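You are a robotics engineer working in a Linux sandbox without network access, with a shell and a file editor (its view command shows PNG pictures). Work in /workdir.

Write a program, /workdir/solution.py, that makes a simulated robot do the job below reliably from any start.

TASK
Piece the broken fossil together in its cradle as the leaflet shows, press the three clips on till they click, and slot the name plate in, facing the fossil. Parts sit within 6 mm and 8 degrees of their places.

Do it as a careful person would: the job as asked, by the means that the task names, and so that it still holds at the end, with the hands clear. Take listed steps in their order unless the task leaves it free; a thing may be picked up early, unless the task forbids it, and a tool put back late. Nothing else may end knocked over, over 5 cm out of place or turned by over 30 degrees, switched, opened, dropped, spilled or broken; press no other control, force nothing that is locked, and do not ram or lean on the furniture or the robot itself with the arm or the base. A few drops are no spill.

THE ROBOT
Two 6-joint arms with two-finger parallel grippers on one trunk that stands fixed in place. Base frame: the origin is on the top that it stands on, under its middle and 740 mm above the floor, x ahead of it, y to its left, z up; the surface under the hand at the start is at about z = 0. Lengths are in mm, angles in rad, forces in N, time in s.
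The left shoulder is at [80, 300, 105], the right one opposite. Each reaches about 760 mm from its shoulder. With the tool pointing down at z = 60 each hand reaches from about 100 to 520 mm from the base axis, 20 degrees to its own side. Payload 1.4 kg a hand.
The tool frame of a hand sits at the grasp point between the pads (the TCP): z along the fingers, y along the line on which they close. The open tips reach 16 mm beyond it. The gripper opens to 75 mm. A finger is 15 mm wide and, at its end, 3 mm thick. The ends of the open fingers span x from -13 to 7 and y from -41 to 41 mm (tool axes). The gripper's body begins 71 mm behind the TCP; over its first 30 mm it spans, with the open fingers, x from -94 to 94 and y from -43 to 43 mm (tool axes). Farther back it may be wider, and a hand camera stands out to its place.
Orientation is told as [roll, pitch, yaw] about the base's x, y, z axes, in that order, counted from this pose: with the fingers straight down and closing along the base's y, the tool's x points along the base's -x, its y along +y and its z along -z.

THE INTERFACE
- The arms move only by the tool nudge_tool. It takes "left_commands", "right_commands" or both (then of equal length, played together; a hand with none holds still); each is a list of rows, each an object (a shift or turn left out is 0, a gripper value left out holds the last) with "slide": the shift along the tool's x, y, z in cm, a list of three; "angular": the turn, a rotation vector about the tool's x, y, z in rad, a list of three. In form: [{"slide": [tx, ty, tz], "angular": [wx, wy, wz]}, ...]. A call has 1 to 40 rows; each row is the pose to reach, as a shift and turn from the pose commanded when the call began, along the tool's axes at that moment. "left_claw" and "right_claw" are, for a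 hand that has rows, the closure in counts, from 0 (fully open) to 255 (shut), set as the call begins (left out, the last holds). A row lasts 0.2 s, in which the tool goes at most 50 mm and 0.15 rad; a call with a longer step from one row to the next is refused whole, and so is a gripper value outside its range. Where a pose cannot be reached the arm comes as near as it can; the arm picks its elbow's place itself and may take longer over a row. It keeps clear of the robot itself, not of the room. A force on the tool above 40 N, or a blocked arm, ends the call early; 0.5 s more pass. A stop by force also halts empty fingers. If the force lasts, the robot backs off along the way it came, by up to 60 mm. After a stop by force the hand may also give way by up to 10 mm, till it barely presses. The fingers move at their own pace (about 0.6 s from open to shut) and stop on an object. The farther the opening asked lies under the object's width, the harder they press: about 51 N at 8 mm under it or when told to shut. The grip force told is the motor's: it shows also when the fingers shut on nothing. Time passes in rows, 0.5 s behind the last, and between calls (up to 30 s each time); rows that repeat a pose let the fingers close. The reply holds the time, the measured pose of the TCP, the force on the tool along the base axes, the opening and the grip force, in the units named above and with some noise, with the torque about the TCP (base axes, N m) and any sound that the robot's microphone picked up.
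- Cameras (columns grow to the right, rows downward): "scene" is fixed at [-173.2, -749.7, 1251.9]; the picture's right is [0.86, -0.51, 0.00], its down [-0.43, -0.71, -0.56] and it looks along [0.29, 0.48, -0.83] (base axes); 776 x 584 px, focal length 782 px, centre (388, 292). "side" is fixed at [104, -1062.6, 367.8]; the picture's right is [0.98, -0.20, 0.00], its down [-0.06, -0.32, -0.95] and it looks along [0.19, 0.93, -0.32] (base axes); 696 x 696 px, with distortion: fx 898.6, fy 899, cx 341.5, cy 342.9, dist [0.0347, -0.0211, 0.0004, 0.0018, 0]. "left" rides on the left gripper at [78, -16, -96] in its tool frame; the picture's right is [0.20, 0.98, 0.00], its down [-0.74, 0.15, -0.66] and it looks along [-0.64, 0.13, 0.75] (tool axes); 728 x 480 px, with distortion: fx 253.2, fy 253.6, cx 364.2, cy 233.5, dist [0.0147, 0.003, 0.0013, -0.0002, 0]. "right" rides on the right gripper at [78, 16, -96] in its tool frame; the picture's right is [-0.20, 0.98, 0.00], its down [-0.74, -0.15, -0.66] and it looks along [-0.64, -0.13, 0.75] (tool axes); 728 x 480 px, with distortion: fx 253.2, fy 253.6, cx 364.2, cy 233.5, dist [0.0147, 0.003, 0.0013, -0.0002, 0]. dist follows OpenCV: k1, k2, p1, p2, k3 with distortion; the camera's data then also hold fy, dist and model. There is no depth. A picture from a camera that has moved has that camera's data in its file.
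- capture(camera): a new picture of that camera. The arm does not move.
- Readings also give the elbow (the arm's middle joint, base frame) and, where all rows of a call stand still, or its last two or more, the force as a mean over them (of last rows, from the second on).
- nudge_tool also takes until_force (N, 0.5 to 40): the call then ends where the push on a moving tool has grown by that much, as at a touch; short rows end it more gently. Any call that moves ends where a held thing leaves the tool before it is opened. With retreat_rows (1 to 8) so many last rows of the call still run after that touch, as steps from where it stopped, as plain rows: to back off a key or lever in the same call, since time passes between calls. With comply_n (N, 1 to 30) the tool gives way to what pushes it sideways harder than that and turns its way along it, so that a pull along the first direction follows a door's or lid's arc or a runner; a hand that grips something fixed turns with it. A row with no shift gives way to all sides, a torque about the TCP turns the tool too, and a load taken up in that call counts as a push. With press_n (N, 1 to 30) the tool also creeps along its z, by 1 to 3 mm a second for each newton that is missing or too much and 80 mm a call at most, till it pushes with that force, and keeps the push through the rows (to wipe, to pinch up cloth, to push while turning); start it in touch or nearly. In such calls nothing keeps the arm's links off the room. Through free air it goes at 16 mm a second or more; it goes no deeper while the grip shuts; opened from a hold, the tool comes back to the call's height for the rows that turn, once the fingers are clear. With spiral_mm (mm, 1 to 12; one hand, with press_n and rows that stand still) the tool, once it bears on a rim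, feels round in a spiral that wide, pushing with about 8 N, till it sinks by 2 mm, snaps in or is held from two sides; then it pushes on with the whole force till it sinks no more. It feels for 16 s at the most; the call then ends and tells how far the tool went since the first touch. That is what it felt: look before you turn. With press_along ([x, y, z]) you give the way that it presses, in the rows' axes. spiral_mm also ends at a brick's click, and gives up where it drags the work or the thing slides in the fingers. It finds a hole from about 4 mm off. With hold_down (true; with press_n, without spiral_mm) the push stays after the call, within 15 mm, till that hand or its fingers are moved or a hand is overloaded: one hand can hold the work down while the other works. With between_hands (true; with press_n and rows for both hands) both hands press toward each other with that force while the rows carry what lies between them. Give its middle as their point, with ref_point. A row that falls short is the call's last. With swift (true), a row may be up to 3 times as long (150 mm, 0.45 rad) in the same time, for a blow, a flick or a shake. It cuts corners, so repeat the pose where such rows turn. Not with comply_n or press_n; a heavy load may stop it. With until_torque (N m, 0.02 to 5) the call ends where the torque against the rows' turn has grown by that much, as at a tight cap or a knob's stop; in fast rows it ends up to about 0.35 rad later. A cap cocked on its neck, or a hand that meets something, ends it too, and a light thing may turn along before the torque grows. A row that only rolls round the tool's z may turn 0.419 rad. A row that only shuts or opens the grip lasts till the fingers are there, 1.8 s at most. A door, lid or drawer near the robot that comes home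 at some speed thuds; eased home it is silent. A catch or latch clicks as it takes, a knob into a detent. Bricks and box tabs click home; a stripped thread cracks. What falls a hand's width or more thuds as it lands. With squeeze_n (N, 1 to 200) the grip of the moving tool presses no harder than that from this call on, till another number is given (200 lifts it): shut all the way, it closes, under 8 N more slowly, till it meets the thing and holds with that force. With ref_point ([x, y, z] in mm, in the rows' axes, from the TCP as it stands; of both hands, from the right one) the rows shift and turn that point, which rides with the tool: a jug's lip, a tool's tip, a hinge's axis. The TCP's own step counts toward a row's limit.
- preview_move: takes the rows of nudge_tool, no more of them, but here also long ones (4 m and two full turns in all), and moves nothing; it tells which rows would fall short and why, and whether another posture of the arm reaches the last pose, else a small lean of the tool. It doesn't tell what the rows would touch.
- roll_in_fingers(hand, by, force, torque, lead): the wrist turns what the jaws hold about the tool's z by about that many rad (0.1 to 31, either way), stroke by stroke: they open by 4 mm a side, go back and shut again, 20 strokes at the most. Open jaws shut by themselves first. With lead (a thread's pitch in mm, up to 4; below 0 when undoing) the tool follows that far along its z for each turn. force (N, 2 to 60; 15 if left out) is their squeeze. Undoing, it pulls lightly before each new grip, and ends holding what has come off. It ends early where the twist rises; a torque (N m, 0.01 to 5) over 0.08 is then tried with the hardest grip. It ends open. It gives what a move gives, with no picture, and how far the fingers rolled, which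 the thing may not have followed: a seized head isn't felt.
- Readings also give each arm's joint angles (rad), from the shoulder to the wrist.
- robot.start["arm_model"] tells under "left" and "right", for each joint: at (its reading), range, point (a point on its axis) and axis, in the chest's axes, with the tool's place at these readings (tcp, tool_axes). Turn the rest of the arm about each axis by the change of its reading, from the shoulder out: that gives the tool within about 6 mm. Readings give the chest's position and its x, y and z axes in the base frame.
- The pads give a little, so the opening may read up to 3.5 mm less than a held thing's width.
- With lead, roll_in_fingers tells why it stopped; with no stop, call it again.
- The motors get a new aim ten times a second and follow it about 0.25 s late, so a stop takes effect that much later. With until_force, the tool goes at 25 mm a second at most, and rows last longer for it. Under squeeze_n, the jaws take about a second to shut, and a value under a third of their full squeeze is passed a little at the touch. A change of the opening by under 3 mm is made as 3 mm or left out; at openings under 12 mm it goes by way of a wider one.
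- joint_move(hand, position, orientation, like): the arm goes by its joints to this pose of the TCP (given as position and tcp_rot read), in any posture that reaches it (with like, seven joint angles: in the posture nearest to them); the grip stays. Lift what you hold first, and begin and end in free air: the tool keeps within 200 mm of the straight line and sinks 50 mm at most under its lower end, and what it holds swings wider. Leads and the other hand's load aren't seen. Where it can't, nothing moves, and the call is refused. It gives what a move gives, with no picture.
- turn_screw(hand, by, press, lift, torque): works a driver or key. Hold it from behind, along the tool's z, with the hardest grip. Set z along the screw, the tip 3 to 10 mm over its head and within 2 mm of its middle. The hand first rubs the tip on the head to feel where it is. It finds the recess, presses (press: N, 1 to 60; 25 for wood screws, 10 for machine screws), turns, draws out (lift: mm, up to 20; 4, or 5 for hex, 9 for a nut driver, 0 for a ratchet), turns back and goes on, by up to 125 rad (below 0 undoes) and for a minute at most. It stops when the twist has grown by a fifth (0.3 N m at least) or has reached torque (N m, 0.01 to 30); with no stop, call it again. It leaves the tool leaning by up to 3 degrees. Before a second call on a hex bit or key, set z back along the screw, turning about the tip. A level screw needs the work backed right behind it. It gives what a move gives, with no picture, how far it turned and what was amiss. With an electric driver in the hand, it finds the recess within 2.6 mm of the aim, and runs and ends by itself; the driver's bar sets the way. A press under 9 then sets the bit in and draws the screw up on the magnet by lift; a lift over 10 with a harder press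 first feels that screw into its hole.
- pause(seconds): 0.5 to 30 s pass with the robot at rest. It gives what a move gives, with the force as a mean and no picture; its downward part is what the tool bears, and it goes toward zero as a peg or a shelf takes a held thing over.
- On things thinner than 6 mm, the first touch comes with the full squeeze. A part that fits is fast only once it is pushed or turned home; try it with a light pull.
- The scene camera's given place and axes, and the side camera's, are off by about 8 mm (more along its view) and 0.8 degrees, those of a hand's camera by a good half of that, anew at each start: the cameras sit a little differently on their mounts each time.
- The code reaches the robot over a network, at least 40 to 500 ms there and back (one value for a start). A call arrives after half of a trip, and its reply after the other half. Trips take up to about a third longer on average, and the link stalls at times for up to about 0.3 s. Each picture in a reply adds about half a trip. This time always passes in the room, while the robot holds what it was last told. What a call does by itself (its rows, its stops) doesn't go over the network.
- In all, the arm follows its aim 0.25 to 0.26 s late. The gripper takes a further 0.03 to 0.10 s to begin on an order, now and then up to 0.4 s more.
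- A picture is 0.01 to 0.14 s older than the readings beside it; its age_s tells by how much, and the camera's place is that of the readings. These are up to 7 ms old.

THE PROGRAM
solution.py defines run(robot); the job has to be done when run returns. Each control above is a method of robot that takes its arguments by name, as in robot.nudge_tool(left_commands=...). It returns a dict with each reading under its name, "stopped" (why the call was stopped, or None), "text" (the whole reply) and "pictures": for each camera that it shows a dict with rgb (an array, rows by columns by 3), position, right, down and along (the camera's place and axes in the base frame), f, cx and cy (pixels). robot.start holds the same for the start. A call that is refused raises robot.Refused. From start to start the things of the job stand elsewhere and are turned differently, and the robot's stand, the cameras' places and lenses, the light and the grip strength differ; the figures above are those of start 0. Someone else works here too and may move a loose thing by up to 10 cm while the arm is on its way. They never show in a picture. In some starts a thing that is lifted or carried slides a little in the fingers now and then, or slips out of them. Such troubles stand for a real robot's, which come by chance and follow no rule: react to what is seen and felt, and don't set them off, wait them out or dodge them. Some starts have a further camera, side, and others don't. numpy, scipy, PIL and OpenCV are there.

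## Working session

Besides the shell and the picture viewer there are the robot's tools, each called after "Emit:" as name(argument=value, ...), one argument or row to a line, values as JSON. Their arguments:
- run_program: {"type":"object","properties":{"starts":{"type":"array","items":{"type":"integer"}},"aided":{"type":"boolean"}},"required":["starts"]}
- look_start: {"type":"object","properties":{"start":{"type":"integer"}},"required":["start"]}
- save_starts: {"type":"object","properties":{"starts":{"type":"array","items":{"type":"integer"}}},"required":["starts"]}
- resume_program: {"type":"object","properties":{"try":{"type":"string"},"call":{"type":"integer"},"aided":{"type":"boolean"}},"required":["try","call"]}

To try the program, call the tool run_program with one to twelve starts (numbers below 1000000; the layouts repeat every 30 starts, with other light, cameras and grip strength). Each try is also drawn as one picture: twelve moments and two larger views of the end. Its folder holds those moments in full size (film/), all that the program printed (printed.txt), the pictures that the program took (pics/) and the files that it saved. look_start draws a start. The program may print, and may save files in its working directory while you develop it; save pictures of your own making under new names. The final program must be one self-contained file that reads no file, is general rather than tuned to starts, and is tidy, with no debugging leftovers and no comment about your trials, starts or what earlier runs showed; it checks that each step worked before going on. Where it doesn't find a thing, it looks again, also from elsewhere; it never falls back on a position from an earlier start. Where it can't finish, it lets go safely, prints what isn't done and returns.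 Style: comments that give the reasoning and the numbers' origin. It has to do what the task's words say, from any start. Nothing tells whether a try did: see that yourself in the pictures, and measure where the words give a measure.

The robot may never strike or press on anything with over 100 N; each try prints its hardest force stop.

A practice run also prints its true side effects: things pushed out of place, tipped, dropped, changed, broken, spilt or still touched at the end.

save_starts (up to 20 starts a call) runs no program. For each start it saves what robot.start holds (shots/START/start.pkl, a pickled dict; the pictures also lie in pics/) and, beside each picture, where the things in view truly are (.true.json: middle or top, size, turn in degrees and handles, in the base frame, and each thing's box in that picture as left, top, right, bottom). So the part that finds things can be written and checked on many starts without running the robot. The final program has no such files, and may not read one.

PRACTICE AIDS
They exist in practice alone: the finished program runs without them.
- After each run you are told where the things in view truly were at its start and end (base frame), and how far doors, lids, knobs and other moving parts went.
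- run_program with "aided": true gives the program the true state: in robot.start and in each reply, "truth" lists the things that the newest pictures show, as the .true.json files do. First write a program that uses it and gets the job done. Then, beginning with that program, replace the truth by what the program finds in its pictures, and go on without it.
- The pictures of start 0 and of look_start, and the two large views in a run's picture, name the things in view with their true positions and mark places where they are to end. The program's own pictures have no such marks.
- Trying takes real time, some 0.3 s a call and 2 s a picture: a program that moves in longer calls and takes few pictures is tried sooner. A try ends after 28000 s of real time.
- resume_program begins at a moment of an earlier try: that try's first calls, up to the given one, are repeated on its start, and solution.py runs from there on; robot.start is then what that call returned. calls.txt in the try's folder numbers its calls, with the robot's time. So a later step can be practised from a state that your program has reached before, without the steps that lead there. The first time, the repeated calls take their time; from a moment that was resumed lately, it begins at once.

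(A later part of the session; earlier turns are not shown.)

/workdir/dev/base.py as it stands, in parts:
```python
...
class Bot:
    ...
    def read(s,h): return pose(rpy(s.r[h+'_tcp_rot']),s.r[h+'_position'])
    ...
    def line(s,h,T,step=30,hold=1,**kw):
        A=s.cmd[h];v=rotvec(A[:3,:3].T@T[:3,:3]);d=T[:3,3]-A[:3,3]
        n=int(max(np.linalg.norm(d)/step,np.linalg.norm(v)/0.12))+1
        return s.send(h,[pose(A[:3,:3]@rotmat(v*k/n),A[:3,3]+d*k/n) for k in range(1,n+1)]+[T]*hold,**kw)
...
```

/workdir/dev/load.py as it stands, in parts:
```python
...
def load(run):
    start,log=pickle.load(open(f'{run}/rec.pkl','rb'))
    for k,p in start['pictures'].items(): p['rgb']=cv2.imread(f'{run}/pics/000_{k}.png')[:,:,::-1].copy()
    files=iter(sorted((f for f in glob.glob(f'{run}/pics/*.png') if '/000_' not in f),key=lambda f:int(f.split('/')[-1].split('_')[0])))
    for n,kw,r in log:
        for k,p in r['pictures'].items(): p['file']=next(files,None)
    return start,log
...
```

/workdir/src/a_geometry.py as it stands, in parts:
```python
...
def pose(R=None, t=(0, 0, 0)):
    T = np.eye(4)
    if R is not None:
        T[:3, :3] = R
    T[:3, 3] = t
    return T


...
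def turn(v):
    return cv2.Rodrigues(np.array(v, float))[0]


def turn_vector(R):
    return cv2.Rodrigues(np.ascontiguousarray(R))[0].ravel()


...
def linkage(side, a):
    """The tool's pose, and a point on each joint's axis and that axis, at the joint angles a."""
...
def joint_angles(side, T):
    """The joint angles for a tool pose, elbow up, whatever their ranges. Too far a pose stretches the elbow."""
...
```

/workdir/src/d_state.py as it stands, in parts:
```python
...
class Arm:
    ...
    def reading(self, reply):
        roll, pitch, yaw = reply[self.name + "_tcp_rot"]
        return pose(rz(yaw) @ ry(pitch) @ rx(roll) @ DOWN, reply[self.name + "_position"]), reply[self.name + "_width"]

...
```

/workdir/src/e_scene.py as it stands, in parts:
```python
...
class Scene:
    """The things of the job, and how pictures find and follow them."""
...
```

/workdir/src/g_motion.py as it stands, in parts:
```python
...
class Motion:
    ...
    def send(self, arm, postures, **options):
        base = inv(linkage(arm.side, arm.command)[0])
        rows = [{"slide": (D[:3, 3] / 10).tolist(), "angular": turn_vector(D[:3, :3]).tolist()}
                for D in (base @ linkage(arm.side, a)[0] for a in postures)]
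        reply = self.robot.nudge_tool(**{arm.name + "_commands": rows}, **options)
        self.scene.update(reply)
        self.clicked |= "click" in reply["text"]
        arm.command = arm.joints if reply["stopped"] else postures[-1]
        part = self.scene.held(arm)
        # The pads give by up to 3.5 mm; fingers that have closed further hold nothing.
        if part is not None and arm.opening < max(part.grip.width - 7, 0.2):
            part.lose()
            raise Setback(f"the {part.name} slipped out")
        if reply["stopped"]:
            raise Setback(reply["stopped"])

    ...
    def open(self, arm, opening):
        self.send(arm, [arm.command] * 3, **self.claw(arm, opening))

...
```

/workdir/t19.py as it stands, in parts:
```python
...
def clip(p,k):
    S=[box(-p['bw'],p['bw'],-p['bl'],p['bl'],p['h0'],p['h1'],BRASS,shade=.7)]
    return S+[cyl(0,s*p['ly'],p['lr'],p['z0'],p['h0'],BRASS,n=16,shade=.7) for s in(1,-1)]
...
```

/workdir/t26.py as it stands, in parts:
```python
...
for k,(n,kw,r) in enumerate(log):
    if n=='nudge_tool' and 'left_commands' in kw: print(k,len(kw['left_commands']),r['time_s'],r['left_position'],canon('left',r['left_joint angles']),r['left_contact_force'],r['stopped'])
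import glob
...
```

```bash
cd /workdir && R=runs/011_start16; sed -n '/^46[0-9] /,$p' $R/trace.txt | grep -v "see .* True" | grep -v "PICK\|RELEASE\|SET_DOWN" | cut -c1-130 | head -130; cat $R/printed.txt | tail -20
```

```text
460     steer miss [0.5 1.0 -0.4] F [0.9 -0.2 -0.7]
461     steer miss [-0.7 -0.3 -2.8] F [0.5 0.5 -1.2]
462     steer miss [0.8 0.9 2.9] F [0.0 -0.2 0.1]
463   OFFSET [0.0 0.0 -0.1][-0.9 0.3 0.9]
468   HOME piece 5 from the wide end True [-0.9 -0.3 0.0][1.0 -0.2 -0.5]
468 ==== INSTALL piece 6 from the wide end t=615
468 STEP ('home', 'left', np.float64(0.8), '[0.00 0.00 -1.00]', '[-2.4 0.0 23.5]', '[268 4 26]')
474     steer miss [-0.2 -0.1 1.3] F [-0.5 -0.2 0.8]
475     steer miss [-0.2 -0.0 -0.3] F [0.0 0.8 0.6]
476   grasp off [0.1 0.0 0.0][0.2 -0.1 0.3] width 32.2 of 32.3
477 PRINT Trying again: the piece 6 from the wide end slipped out.
477 FIND piece 6 from the wide end
479 STEP ('home', 'left', np.float64(0.8), '[0.00 0.00 -1.00]', '[-2.4 0.0 23.5]', '[268 4 26]')
484     steer miss [-0.8 0.6 1.7] F [0.3 0.2 0.5]
485     steer miss [-1.6 0.4 -1.0] F [0.7 -1.1 -0.1]
486   grasp off [-0.0 0.3 0.2][1.7 0.2 1.0] width 32.2 of 32.3
488 STEP ('home', 'left', np.float64(0.4), '[-0.01 -0.03 -1.00]', '[-1.5 0.1 21.3]', '[268 4 26]')
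488 INSERT piece 6 from the wide end
490   OFFSET [0.6 0.3 0.5][-0.5 2.6 45.9]
492   OFFSET [0.4 0.2 0.3][-1.7 0.5 27.3]
493     steer miss [-2.2 2.1 -1.8] F [0.1 -0.7 -0.9]
494   OFFSET [0.4 0.3 -0.0][-3.7 2.3 6.4]
495     steer miss [-0.3 -0.2 -0.7] F [0.0 0.2 -0.3]
496     steer miss [-0.3 -0.5 6.4] F [-0.5 0.8 3.2]
497   OFFSET [-0.1 0.2 0.0][-2.4 -0.9 4.4]
498     steer miss [-1.3 1.0 -4.1] F [-0.6 3.9 -1.2]
499   OFFSET [0.4 0.8 -0.1][-3.1 0.5 4.3]
500     steer miss [-1.8 0.3 -2.0] F [1.0 0.4 -0.6]
501     steer miss [-1.4 0.2 -1.1] F [-1.3 1.8 -0.8]
502     steer miss [-1.4 0.2 -1.0] F [0.5 -0.4 -1.1]
503     steer miss [-0.5 -0.4 -0.0] F [3.6 -4.0 -1.0]
504     steer miss [0.1 -0.5 7.5] F [0.2 -1.4 1.6]
505   OFFSET [-0.1 0.3 0.2][-2.1 -1.2 5.2]
506     steer miss [-0.4 -0.6 -2.6] F [0.7 -0.2 0.1]
507   OFFSET [-0.0 0.4 -0.0][-2.3 -1.0 5.3]
508     steer miss [-1.3 0.6 -1.1] F [0.4 -0.4 -0.6]
509     steer miss [-1.0 0.7 0.2] F [-0.2 1.0 -1.6]
510     steer miss [-0.8 0.7 0.1] F [-0.1 1.6 -0.3]
511     steer miss [0.3 -0.2 0.6] F [0.5 -0.2 -1.2]
512     steer miss [0.3 -0.5 6.7] F [0.1 -0.5 4.4]
513   OFFSET [-0.3 0.2 0.1][-2.0 -0.9 4.7]
514     steer miss [-2.1 0.7 -3.6] F [-0.1 2.3 -1.8]
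515   OFFSET [0.2 0.4 -0.0][-3.2 0.7 4.8]
516     steer miss [-0.4 0.6 -0.4] F [-0.4 1.3 -0.3]
517     steer miss [-0.9 0.2 -0.5] F [-1.2 1.8 -0.9]
518     steer miss [-0.7 -0.1 6.8] F [-0.9 -0.3 3.1]
519   OFFSET [-0.4 0.0 -0.0][-2.7 -0.8 4.9]
520     steer miss [-2.0 0.5 -5.7] F [-0.7 1.8 -0.8]
521   OFFSET [0.3 0.2 -0.2][-3.3 0.7 2.7]
522     steer miss [-1.1 1.0 -0.9] F [0.0 1.7 -0.1]
523     steer miss [-0.4 0.5 -1.4] F [0.4 -1.6 -0.2]
524     steer miss [-0.3 0.6 -1.0] F [0.2 0.8 -1.2]
525     steer miss [-0.1 0.3 -0.8] F [-0.1 0.4 -0.8]
526     steer miss [0.2 -0.1 7.0] F [-0.1 0.1 2.0]
527   OFFSET [-0.3 -0.3 0.0][-1.7 -0.5 4.7]
527 PRINT Trying again: the piece 6 from the wide end does not go in.
527 STEP ('down', 'left', np.float64(3.4), '[0.03 -0.04 -1.00]', '[-1.2 0.1 21.3]', '[394 220 9]')
533     press 2.5 miss [-3.3 0.2 0.3] [0.7 -0.3 -0.1] F [0.3 -0.3 3.4]
536 STEP ('home', 'left', np.float64(0.8), '[0.00 0.00 -1.00]', '[-2.4 0.0 23.5]', '[268 4 26]')
542     steer miss [-2.4 -1.5 -0.9] F [3.5 -0.9 1.2]
543     steer miss [0.6 0.3 0.9] F [0.2 -0.6 1.7]
544   grasp off [-0.3 -0.1 -0.3][0.6 0.4 -0.9] width 32.2 of 32.3
546 STEP ('down', 'left', np.float64(3.0), '[-0.01 -0.02 -1.00]', '[-2.4 0.1 21.1]', '[394 220 9]')
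552     press 2.5 miss [-3.4 0.4 0.3] [0.5 -0.4 -0.1] F [1.0 -0.2 4.4]
555 STEP ('home', 'left', np.float64(0.8), '[0.00 0.00 -1.00]', '[-2.4 0.0 23.5]', '[268 4 26]')
561     steer miss [-0.6 -0.1 -0.2] F [0.2 -0.5 1.5]
562     steer miss [0.2 -0.5 -0.2] F [0.1 0.0 -0.3]
563   grasp off [0.0 -0.1 0.1][-0.3 0.4 0.2] width 31.8 of 32.3
565 STEP ('down', 'left', np.float64(3.0), '[-0.02 -0.02 -1.00]', '[-4.0 0.1 19.1]', '[394 220 9]')
571     press 2.5 miss [-3.6 -0.5 0.5] [0.8 -0.6 -0.1] F [-0.4 1.2 3.9]
574 STEP ('home', 'left', np.float64(0.8), '[0.00 0.00 -1.00]', '[-2.4 0.0 23.5]', '[268 4 26]')
580     steer miss [-1.3 -1.9 -1.1] F [-3.5 1.8 -0.8]
581     steer miss [0.4 0.2 0.6] F [-0.2 0.0 0.5]
582   grasp off [-0.1 -0.1 -0.2][0.4 0.3 -0.6] width 32.2 of 32.3
584 STEP ('home', 'left', np.float64(0.4), '[-0.01 -0.02 -1.00]', '[-2.1 0.1 21.7]', '[268 4 26]')
584 INSERT piece 6 from the wide end
587   OFFSET [0.5 0.3 0.5][1.5 0.4 46.9]
589   OFFSET [0.4 0.3 0.4][0.2 1.2 28.0]
590     steer miss [-3.4 -0.5 0.3] F [0.1 0.3 0.7]
591   OFFSET [0.0 0.5 -0.2][-5.4 -0.1 8.9]
592     steer miss [-2.3 0.0 0.1] F [1.0 -0.2 -0.2]
593     steer miss [-0.8 1.2 -1.8] F [-0.4 1.8 -0.4]
594     steer miss [0.1 -0.5 -0.8] F [-0.9 1.3 -1.2]
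595     steer miss [0.6 -1.3 7.6] F [0.9 -1.0 4.0]
596   OFFSET [-0.1 0.5 -0.3][-3.1 -2.5 5.7]
597     steer miss [-2.2 0.0 -2.4] F [-0.1 1.0 -2.1]
598   OFFSET [0.7 0.8 0.0][-2.4 0.5 5.3]
599     steer miss [-0.0 1.1 -2.3] F [-0.6 -1.5 -1.8]
600     steer miss [-0.7 0.3 -1.1] F [0.5 -0.3 -0.9]
601     steer miss [-1.4 0.1 4.5] F [0.9 -0.6 0.6]
602   OFFSET [-0.0 0.6 0.3][-3.2 0.3 2.5]
607   HOME piece 6 from the wide end True [-1.4 0.7 0.1][-1.2 -0.2 0.3]
607 ==== INSTALL piece 7 from the wide end t=779
607 STEP ('home', 'left', np.float64(0.8), '[0.00 0.00 -1.00]', '[1.3 0.0 23.5]', '[238 -3 27]')
613     steer miss [-1.4 0.0 0.1] F [0.0 -0.1 1.1]
614     steer miss [-1.1 0.2 -0.4] F [-0.9 -0.3 -0.2]
615   grasp off [-0.0 -0.1 -0.1][0.7 -0.9 0.4] width 30.0 of 29.8
617 STEP ('home', 'left', np.float64(0.4), '[-0.01 -0.02 -1.00]', '[2.9 -0.0 21.6]', '[238 -3 27]')
617 INSERT piece 7 from the wide end
619   OFFSET [0.2 0.4 0.9][2.1 1.9 44.1]
621   OFFSET [0.1 0.2 0.2][-2.6 0.0 26.6]
622     steer miss [-1.3 0.6 0.1] F [0.2 -0.5 0.0]
623   OFFSET [0.1 0.4 0.2][-3.7 0.4 8.2]
624     steer miss [-2.0 0.6 -1.4] F [1.0 0.5 -0.3]
625     steer miss [-1.1 -0.1 -1.1] F [-0.6 1.0 -0.7]
626     steer miss [-0.0 -0.8 7.4] F [-1.2 1.5 3.0]
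627   OFFSET [-0.2 0.1 -0.2][-3.1 -1.3 5.3]
628     steer miss [-1.1 0.6 -5.5] F [-0.5 0.2 -1.0]
629   OFFSET [0.6 0.3 -0.2][-3.4 0.6 2.8]
630     steer miss [-0.2 1.2 -2.2] F [0.1 -2.7 -0.5]
631     steer miss [-0.9 0.9 -1.3] F [-1.0 0.7 -2.0]
632     steer miss [-0.4 -0.3 0.5] F [0.3 -1.2 -1.6]
633     steer miss [-0.1 0.3 5.4] F [0.7 -0.7 0.2]
634   OFFSET [-0.2 -0.0 0.1][-2.8 -0.3 3.2]
635     steer miss [-1.3 0.6 -4.0] F [-0.5 1.0 -0.3]
636   OFFSET [0.3 0.0 0.0][-3.4 0.6 4.2]
637     steer miss [-1.5 0.2 -0.2] F [0.4 -2.3 -0.4]
638     steer miss [0.0 1.0 -0.3] F [0.3 -0.2 -0.7]
639     steer miss [-0.1 -1.3 0.7] F [-0.4 2.5 -1.3]
640     steer miss [-0.1 0.4 0.0] F [-0.2 -1.6 -1.1]
641     steer miss [0.1 0.5 3.5] F [0.1 -0.1 -0.8]
642   OFFSET [-0.3 0.1 0.2][-2.8 -0.4 1.2]
647   HOME piece 7 from the wide end True [-0.6 0.1 0.1][-2.2 0.2 0.4]
647 ==== INSTALL piece 8 from the wide end t=824
647 STEP ('down', 'right', np.float64(3.8), '[0.00 0.00 -1.00]', '[0.7 0.0 23.5]', '[218 -154 0]')
654     steer miss [-0.5 0.8 0.5] F [-0.6 0.1 1.3]
655     steer miss [-0.1 -0.5 0.2] F [0.4 1.0 -0.3]
656   grasp off [-0.2 0.3 -0.0][0.4 0.4 -0.2] width 26.6 of 26.9
658 STEP ('home', 'right', np.float64(0.4), '[0.01 -0.01 -1.00]', '[-1.4 -0.1 22.8]', '[208 -10 27]')
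658 INSERT piece 8 from the wide end
  File "solution.py", line 1796, in new
    r = old(self, *a, **k)
  File "solution.py", line 1756, in install
    self.set_down(part, step.T)
    ~~~~~~~~~~~~~^^^^^^^^^^^^^^
  File "solution.py", line 1796, in new
    r = old(self, *a, **k)
  File "solution.py", line 1616, in set_down
    self.follow_around(view, T[:3, 3], part)
    ~~~~~~~~~~~~~~~~~~^^^^^^^^^^^^^^^^^^^^^^
  File "solution.py", line 1540, in follow_around
    self.find_in([view])
    ~~~~~~~~~~~~^^^^^^^^
  File "solution.py", line 1481, in find_in
    scene.search(views, "piece")
    ~~~~~~~~~~~~^^^^^^^^^^^^^^^^
  File "solution.py", line 1049, in search
    votes *= (votes > 0.25) & (votes > 0.7 * votes.max(1, initial=0)[:, None]) & [t in missing for t in loose]
             ~~~~~~~~~~~~~~~~~~~~~~~~~~~~~~~~~~~~~~~~~~~~~~~~~~~~~~~~~~~~~~~~~~^~~~~~~~~~~~~~~~~~~~~~~~~~~~~~~
TypeError: ufunc 'bitwise_and' not supported for the input types, and the inputs could not be safely coerced to any supported types according to the casting rule ''safe''
```

View /workdir/runs/011_start16/film.png

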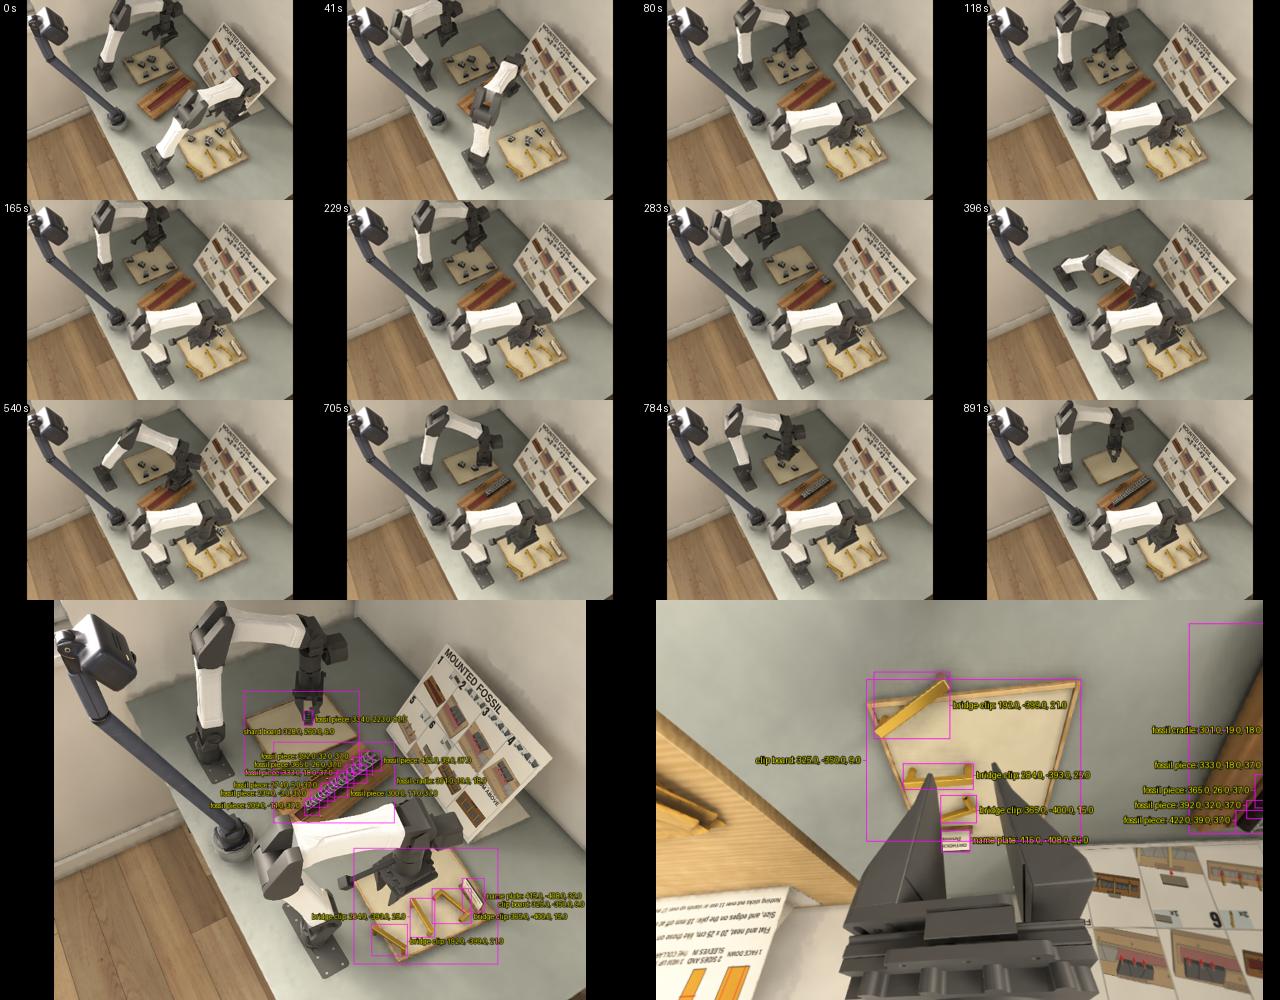

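```bash
cd /workdir && cat > t42.py <<'E'
from dev.load import *
import matplotlib; matplotlib.use('Agg'); import matplotlib.pyplot as plt
start,log=load('runs/011_start16')
sc=Scene(start)
cmd={a.name:linkage(a.side,a.joints)[0] for a in sc.arms}
prev={a.name:(a.joints.copy(),a.joints.copy()) for a in sc.arms}
D=[]
tr=open('runs/011_start16/trace.txt').read().split('\n')
contact=set()
for l in tr:
    w=l.split()
    if len(w)>2 and (w[1]=='press' or (w[1]=='steer' and float(l.split('[')[1].split(']')[0].split()[2])>2.3)): contact|={int(w[0]),int(w[0])+1}
for i,(n,kw,r) in enumerate(log):
    if n!='nudge_tool': continue
    for a in sc.arms:
        rows=kw.get(a.name+'_commands')
        if rows:
            cmd[a.name]=cmd[a.name]@pose(turn(rows[-1]['angular']),np.array(rows[-1]['slide'])*10)
            c=joint_angles(a.side,cmd[a.name]);q=joint_angles(a.side,a.reading(r)[0])
            if i+1 not in contact and a.name=='left': D.append(np.r_[i+1,c,q,prev[a.name][0],prev[a.name][1],len(rows)])
            prev[a.name]=(c,q)
D=np.array(D);c,q,c0,q0=[D[:,1+6*k:7+6*k] for k in range(4)]
fig,ax=plt.subplots(2,3,figsize=(15,8))
for j in range(6):
    a=ax.flat[j];x=(c-q0)[:,j]*1e3
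    a.scatter(np.clip(x,-40,40)+np.random.randn(len(x))*(abs(x)>40),(c-q)[:,j]*1e3,s=6,c=q[:,j]);a.grid();a.set_title('joint %d: cmd-q vs cmd-q_before (mrad)'%j);a.set_ylim(-15,15)
plt.tight_layout();plt.savefig('v/a.png',dpi=80)
E
OMP_NUM_THREADS=1 python t42.py
```

```text
Traceback (most recent call last):
  File "/workdir/t42.py", line 2, in <module>
    import matplotlib; matplotlib.use('Agg'); import matplotlib.pyplot as plt
    ^^^^^^^^^^^^^^^^^
ModuleNotFoundError: No module named 'matplotlib'
```

View /workdir/v/a.png

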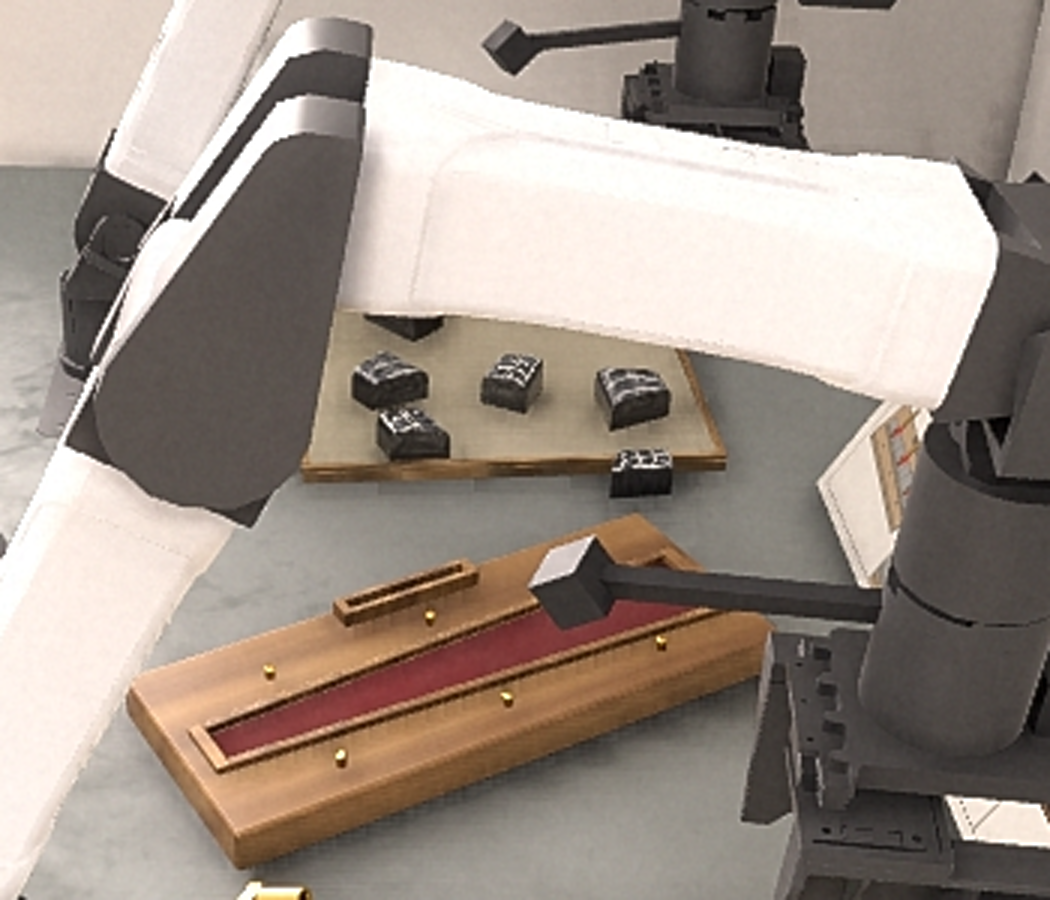

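```bash
cd /workdir && cat > dev/plot.py <<'E'
import numpy as np,cv2
def scatter(x,y,xl,yl,title,c=None,size=(400,300),step=(10,5)):
    im=np.full((size[1],size[0],3),255,np.uint8)
    P=lambda x,y:(int((x-xl[0])/(xl[1]-xl[0])*size[0]),int((yl[1]-y)/(yl[1]-yl[0])*size[1]))
    for g in np.arange(np.ceil(xl[0]/step[0])*step[0],xl[1],step[0]): cv2.line(im,P(g,yl[0]),P(g,yl[1]),(120,)*3 if abs(g)<1e-9 else (220,)*3); cv2.putText(im,'%g'%round(g,3),(P(g,0)[0],size[1]-3),0,.3,(0,0,0))
    for g in np.arange(np.ceil(yl[0]/step[1])*step[1],yl[1],step[1]): cv2.line(im,P(xl[0],g),P(xl[1],g),(120,)*3 if abs(g)<1e-9 else (220,)*3); cv2.putText(im,'%g'%round(g,3),(0,P(0,g)[1]),0,.3,(0,0,0))
    c=np.zeros(len(x)) if c is None else (c-np.min(c))/(np.ptp(c)+1e-9)
    for a,b,k in zip(x,y,c): cv2.circle(im,P(a,b),2,(int(255*(1-k)),40,int(255*k)),-1)
    cv2.putText(im,title,(25,12),0,.42,(0,0,0));cv2.rectangle(im,(0,0),(size[0]-1,size[1]-1),(0,0,0));return im
def grid(ims,n,f='/workdir/v/a.png'):
    ims=list(ims)+[np.zeros_like(ims[0])]*(-len(ims)%n)
    cv2.imwrite(f,np.vstack([np.hstack(ims[i:i+n]) for i in range(0,len(ims),n)]))
E
sed -i '/matplotlib/d;/^fig,ax/,$d' t42.py; cat >> t42.py <<'E'
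from plot import *
ims=[]
for j in range(6):
    x=(c-q0)[:,j]*1e3
    ims.append(scatter(np.clip(x,-36,36)+np.random.randn(len(x))*(abs(x)>36),(c-q)[:,j]*1e3,(-40,40),(-15,15),'joint %d: cmd-q vs cmd-q_before (mrad)'%j,q[:,j]))
grid(ims,3)
E
OMP_NUM_THREADS=1 python t42.py
```

```text
(no output)
```

View /workdir/v/a.png

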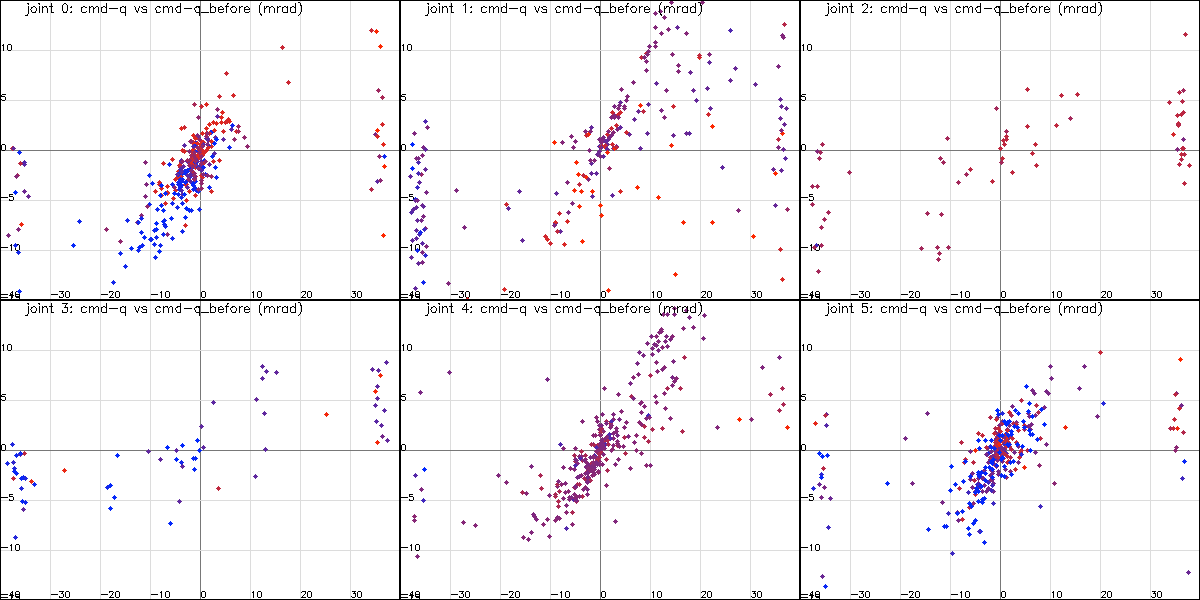

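```bash
cd /workdir && cat > t43.py <<'E'
from dev.load import *
from plot import *
start,log=load('runs/011_start16')
sc=Scene(start)
a=sc.arms[0]
cmd=linkage(a.side,a.joints)[0];D=[]
for i,(n,kw,r) in enumerate(log):
    rows=kw.get('left_commands')
    if rows:
        cmd=cmd@pose(turn(rows[-1]['angular']),np.array(rows[-1]['slide'])*10)
        T=a.reading(r)[0]
        D.append(np.r_[i,cmd[:3,3]-T[:3,3],turn_vector(cmd[:3,:3]@T[:3,:3].T)*1e3,(joint_angles(1,cmd)-joint_angles(1,T))*1e3])
D=np.array(D)
grid([scatter(D[:,0],D[:,k+1],(0,700),(-25,25),'xyz rx ry rz'.replace('xyz','x y z').split()[k]+' cmd - read',step=(100,5)) for k in range(6)],3)
print(log[50][2]['text'])
E
OMP_NUM_THREADS=1 python t43.py
```

```text
time_s: 84.6
left_position: [353.2, 307.8, 31.8]
left_tcp_rot: [0.031, -0.167, -0.002]
left_contact_force: [-0.8, 0.1, 0.7]
left_mean force: [-0.05, -0.2, 0.21]
left_moment: [-0.01, 0.02, -0.03]
left_width: 57.7
left_finger_force: 0.2
left_joint angles: [-0.007, 0.155, 0.0, 2.019, 0.799, 1.6, -0.009]
left_elbow: [120.9, 299.9, 365.9]
right_position: [200.4, -344.1, 147.8]
right_tcp_rot: [0.0, 0.0, 0.0]
right_contact_force: [-0.1, 0.3, 0.1]
right_mean force: [-0.19, -0.29, -0.22]
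right_moment: [-0.01, -0.03, -0.03]
right_width: 0.0
right_finger_force: 40.6
right_joint angles: [-0.236, -0.311, 0.0, 1.995, 1.457, 1.569, -0.236]
right_elbow: [1.0, -286.0, 356.1]
left joints allow a turn about the tool's z of: [2.094, -2.094]
chest position: [0.0, 0.0, 105.1]
chest axes: [[1.0, 0.0, 0.0], [0.0, 1.0, 0.0], [0.0, 0.0, 1.0]]
```

View /workdir/v/a.png

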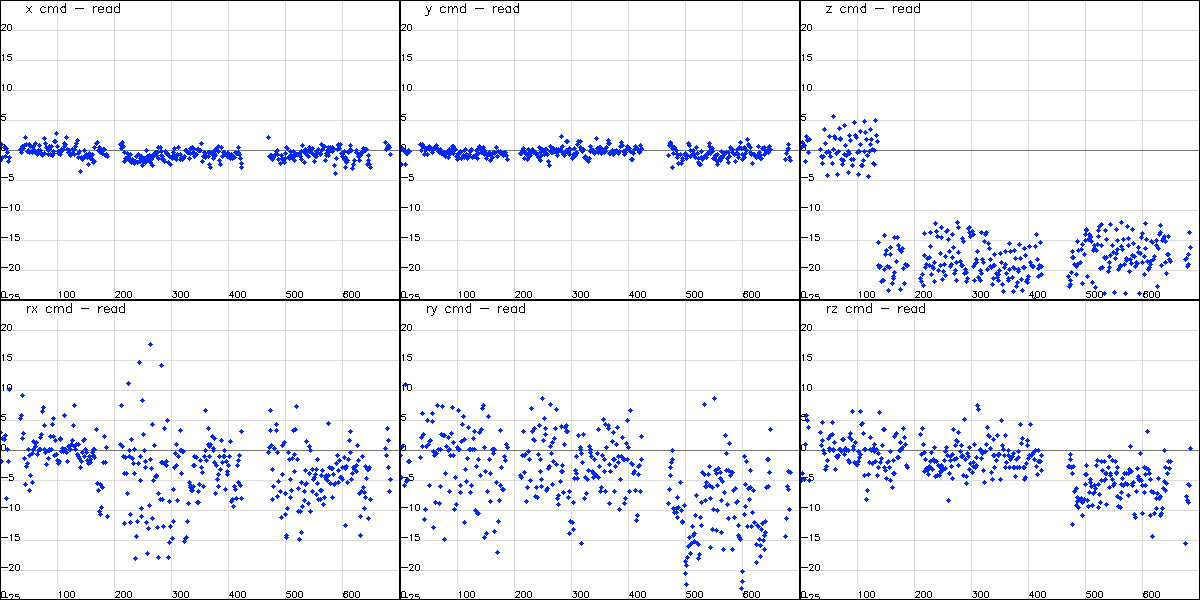

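```bash
cd /workdir && sed -i "s/^            c=joint_angles(a.side,cmd/            if r['stopped']: cmd[a.name]=a.reading(r)[0];print(i,r['stopped'],r['text'][:200])\n&/" t42.py && OMP_NUM_THREADS=1 python t42.py
```

```text
137 stopped in row 3 (left hand): the held thing left the tool; the commanded pose is now the measured one time_s: 192.6
left_position: [357.1, 307.9, 58.2]
left_tcp_rot: [0.026, -0.173, -0.001]
left_contact_force: [0.9, 0.3, 0.9]
left_moment: [0.01, 0.0, 0.02]
left_width: 0.0
left_finger_force: 0.0
left_j
476 stopped in row 7 (left hand): the held thing left the tool; the commanded pose is now the measured one time_s: 630.5
left_position: [269.6, 194.9, 96.2]
left_tcp_rot: [0.031, -0.028, -0.126]
left_contact_force: [3.0, -0.7, 1.7]
left_moment: [-0.01, 0.04, -0.01]
left_width: 0.0
left_finger_force: 0.1
le
```

View /workdir/v/a.png

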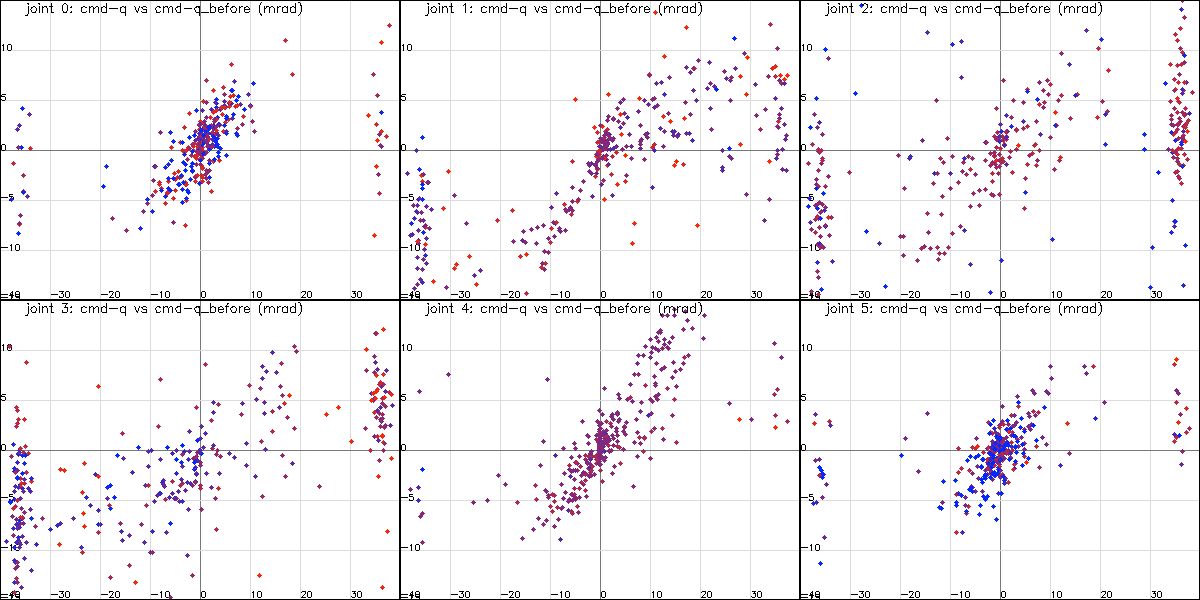

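```bash
cd /workdir && cat > t44.py <<'E'
from dev.load import *
start,log=load('runs/011_start16')
for i in (42,43,177):
    n,kw,r=log[i];print(i,n,list(r.keys()) if i==42 else '')
    if 'truth' in r:
        t=r['truth'];print(type(t),len(t));print(json.dumps(t)[:900])
E
OMP_NUM_THREADS=1 python t44.py
```

```text
42 nudge_tool ['stopped', 'text', 'time_s', 'left_position', 'left_tcp_rot', 'left_contact_force', 'left_moment', 'left_width', 'left_finger_force', 'left_joint angles', 'left_elbow', 'right_position', 'right_tcp_rot', 'right_contact_force', 'right_moment', 'right_width', 'right_finger_force', 'right_joint angles', 'right_elbow', "left joints allow a turn about the tool's z of", 'chest position', 'chest axes', 'truth', 'pictures']
<class 'list'> 16
[{"name": "fossil cradle", "centre": [301.0, 19.0, 18.0], "size": [316.0, 132.0, 35.0], "yaw": 13.0, "tilt": 0, "foot_top_z": [0.0, 35.0]}, {"name": "fossil piece", "centre": [328.0, 207.0, 20.0], "size": [38.0, 26.0, 22.0], "yaw": -79.0, "tilt": 0, "foot_top_z": [9.0, 31.0]}, {"name": "fossil piece", "centre": [263.0, -264.0, 20.0], "size": [37.0, 28.0, 22.0], "yaw": 125.0, "tilt": 0, "foot_top_z": [9.0, 31.0]}, {"name": "fossil piece", "centre": [281.0, 269.0, 20.0], "size": [40.0, 31.0, 22.0], "yaw": 114.0, "tilt": 0, "foot_top_z": [9.0, 31.0]}, {"name": "fossil piece", "centre": [263.0, 196.0, 20.0], "size": [36.0, 34.0, 22.0], "yaw": 172.0, "tilt": 0, "foot_top_z": [9.0, 31.0]}, {"name": "fossil piece", "centre": [410.0, -301.0, 20.0], "size": [44.0, 37.0, 22.0], "yaw": -77.0, "tilt": 0, "foot_top_z": [9.0, 31.0]}, {"name": "fossil piece", "centre": [234.0, 336.0, 20.0], "size": [37
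43 capture 
<class 'list'> 16
[{"name": "fossil cradle", "centre": [301.0, 19.0, 18.0], "size": [316.0, 132.0, 35.0], "yaw": 13.0, "tilt": 0, "foot_top_z": [0.0, 35.0]}, {"name": "fossil piece", "centre": [328.0, 207.0, 20.0], "size": [38.0, 26.0, 22.0], "yaw": -79.0, "tilt": 0, "foot_top_z": [9.0, 31.0]}, {"name": "fossil piece", "centre": [263.0, -264.0, 20.0], "size": [37.0, 28.0, 22.0], "yaw": 125.0, "tilt": 0, "foot_top_z": [9.0, 31.0]}, {"name": "fossil piece", "centre": [281.0, 269.0, 20.0], "size": [40.0, 31.0, 22.0], "yaw": 114.0, "tilt": 0, "foot_top_z": [9.0, 31.0]}, {"name": "fossil piece", "centre": [263.0, 196.0, 20.0], "size": [36.0, 34.0, 22.0], "yaw": 172.0, "tilt": 0, "foot_top_z": [9.0, 31.0]}, {"name": "fossil piece", "centre": [410.0, -301.0, 20.0], "size": [44.0, 37.0, 22.0], "yaw": -77.0, "tilt": 0, "foot_top_z": [9.0, 31.0]}, {"name": "fossil piece", "centre": [234.0, 336.0, 20.0], "size": [37
177 capture 
<class 'list'> 16
[{"name": "fossil cradle", "centre": [301.0, 19.0, 18.0], "size": [316.0, 132.0, 35.0], "yaw": 13.0, "tilt": 0, "foot_top_z": [0.0, 35.0]}, {"name": "fossil piece", "centre": [328.0, 207.0, 20.0], "size": [38.0, 26.0, 22.0], "yaw": -79.0, "tilt": 0, "foot_top_z": [9.0, 31.0]}, {"name": "fossil piece", "centre": [263.0, -264.0, 20.0], "size": [37.0, 28.0, 22.0], "yaw": 125.0, "tilt": 0, "foot_top_z": [9.0, 31.0]}, {"name": "fossil piece", "centre": [281.0, 269.0, 20.0], "size": [40.0, 31.0, 22.0], "yaw": 114.0, "tilt": 0, "foot_top_z": [9.0, 31.0]}, {"name": "fossil piece", "centre": [263.0, 196.0, 20.0], "size": [36.0, 34.0, 22.0], "yaw": 172.0, "tilt": 0, "foot_top_z": [9.0, 31.0]}, {"name": "fossil piece", "centre": [410.0, -301.0, 20.0], "size": [44.0, 37.0, 22.0], "yaw": -77.0, "tilt": 0, "foot_top_z": [9.0, 31.0]}, {"name":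 "fossil piece", "centre": [234.0, 336.0, 20.0], "size": [37
```

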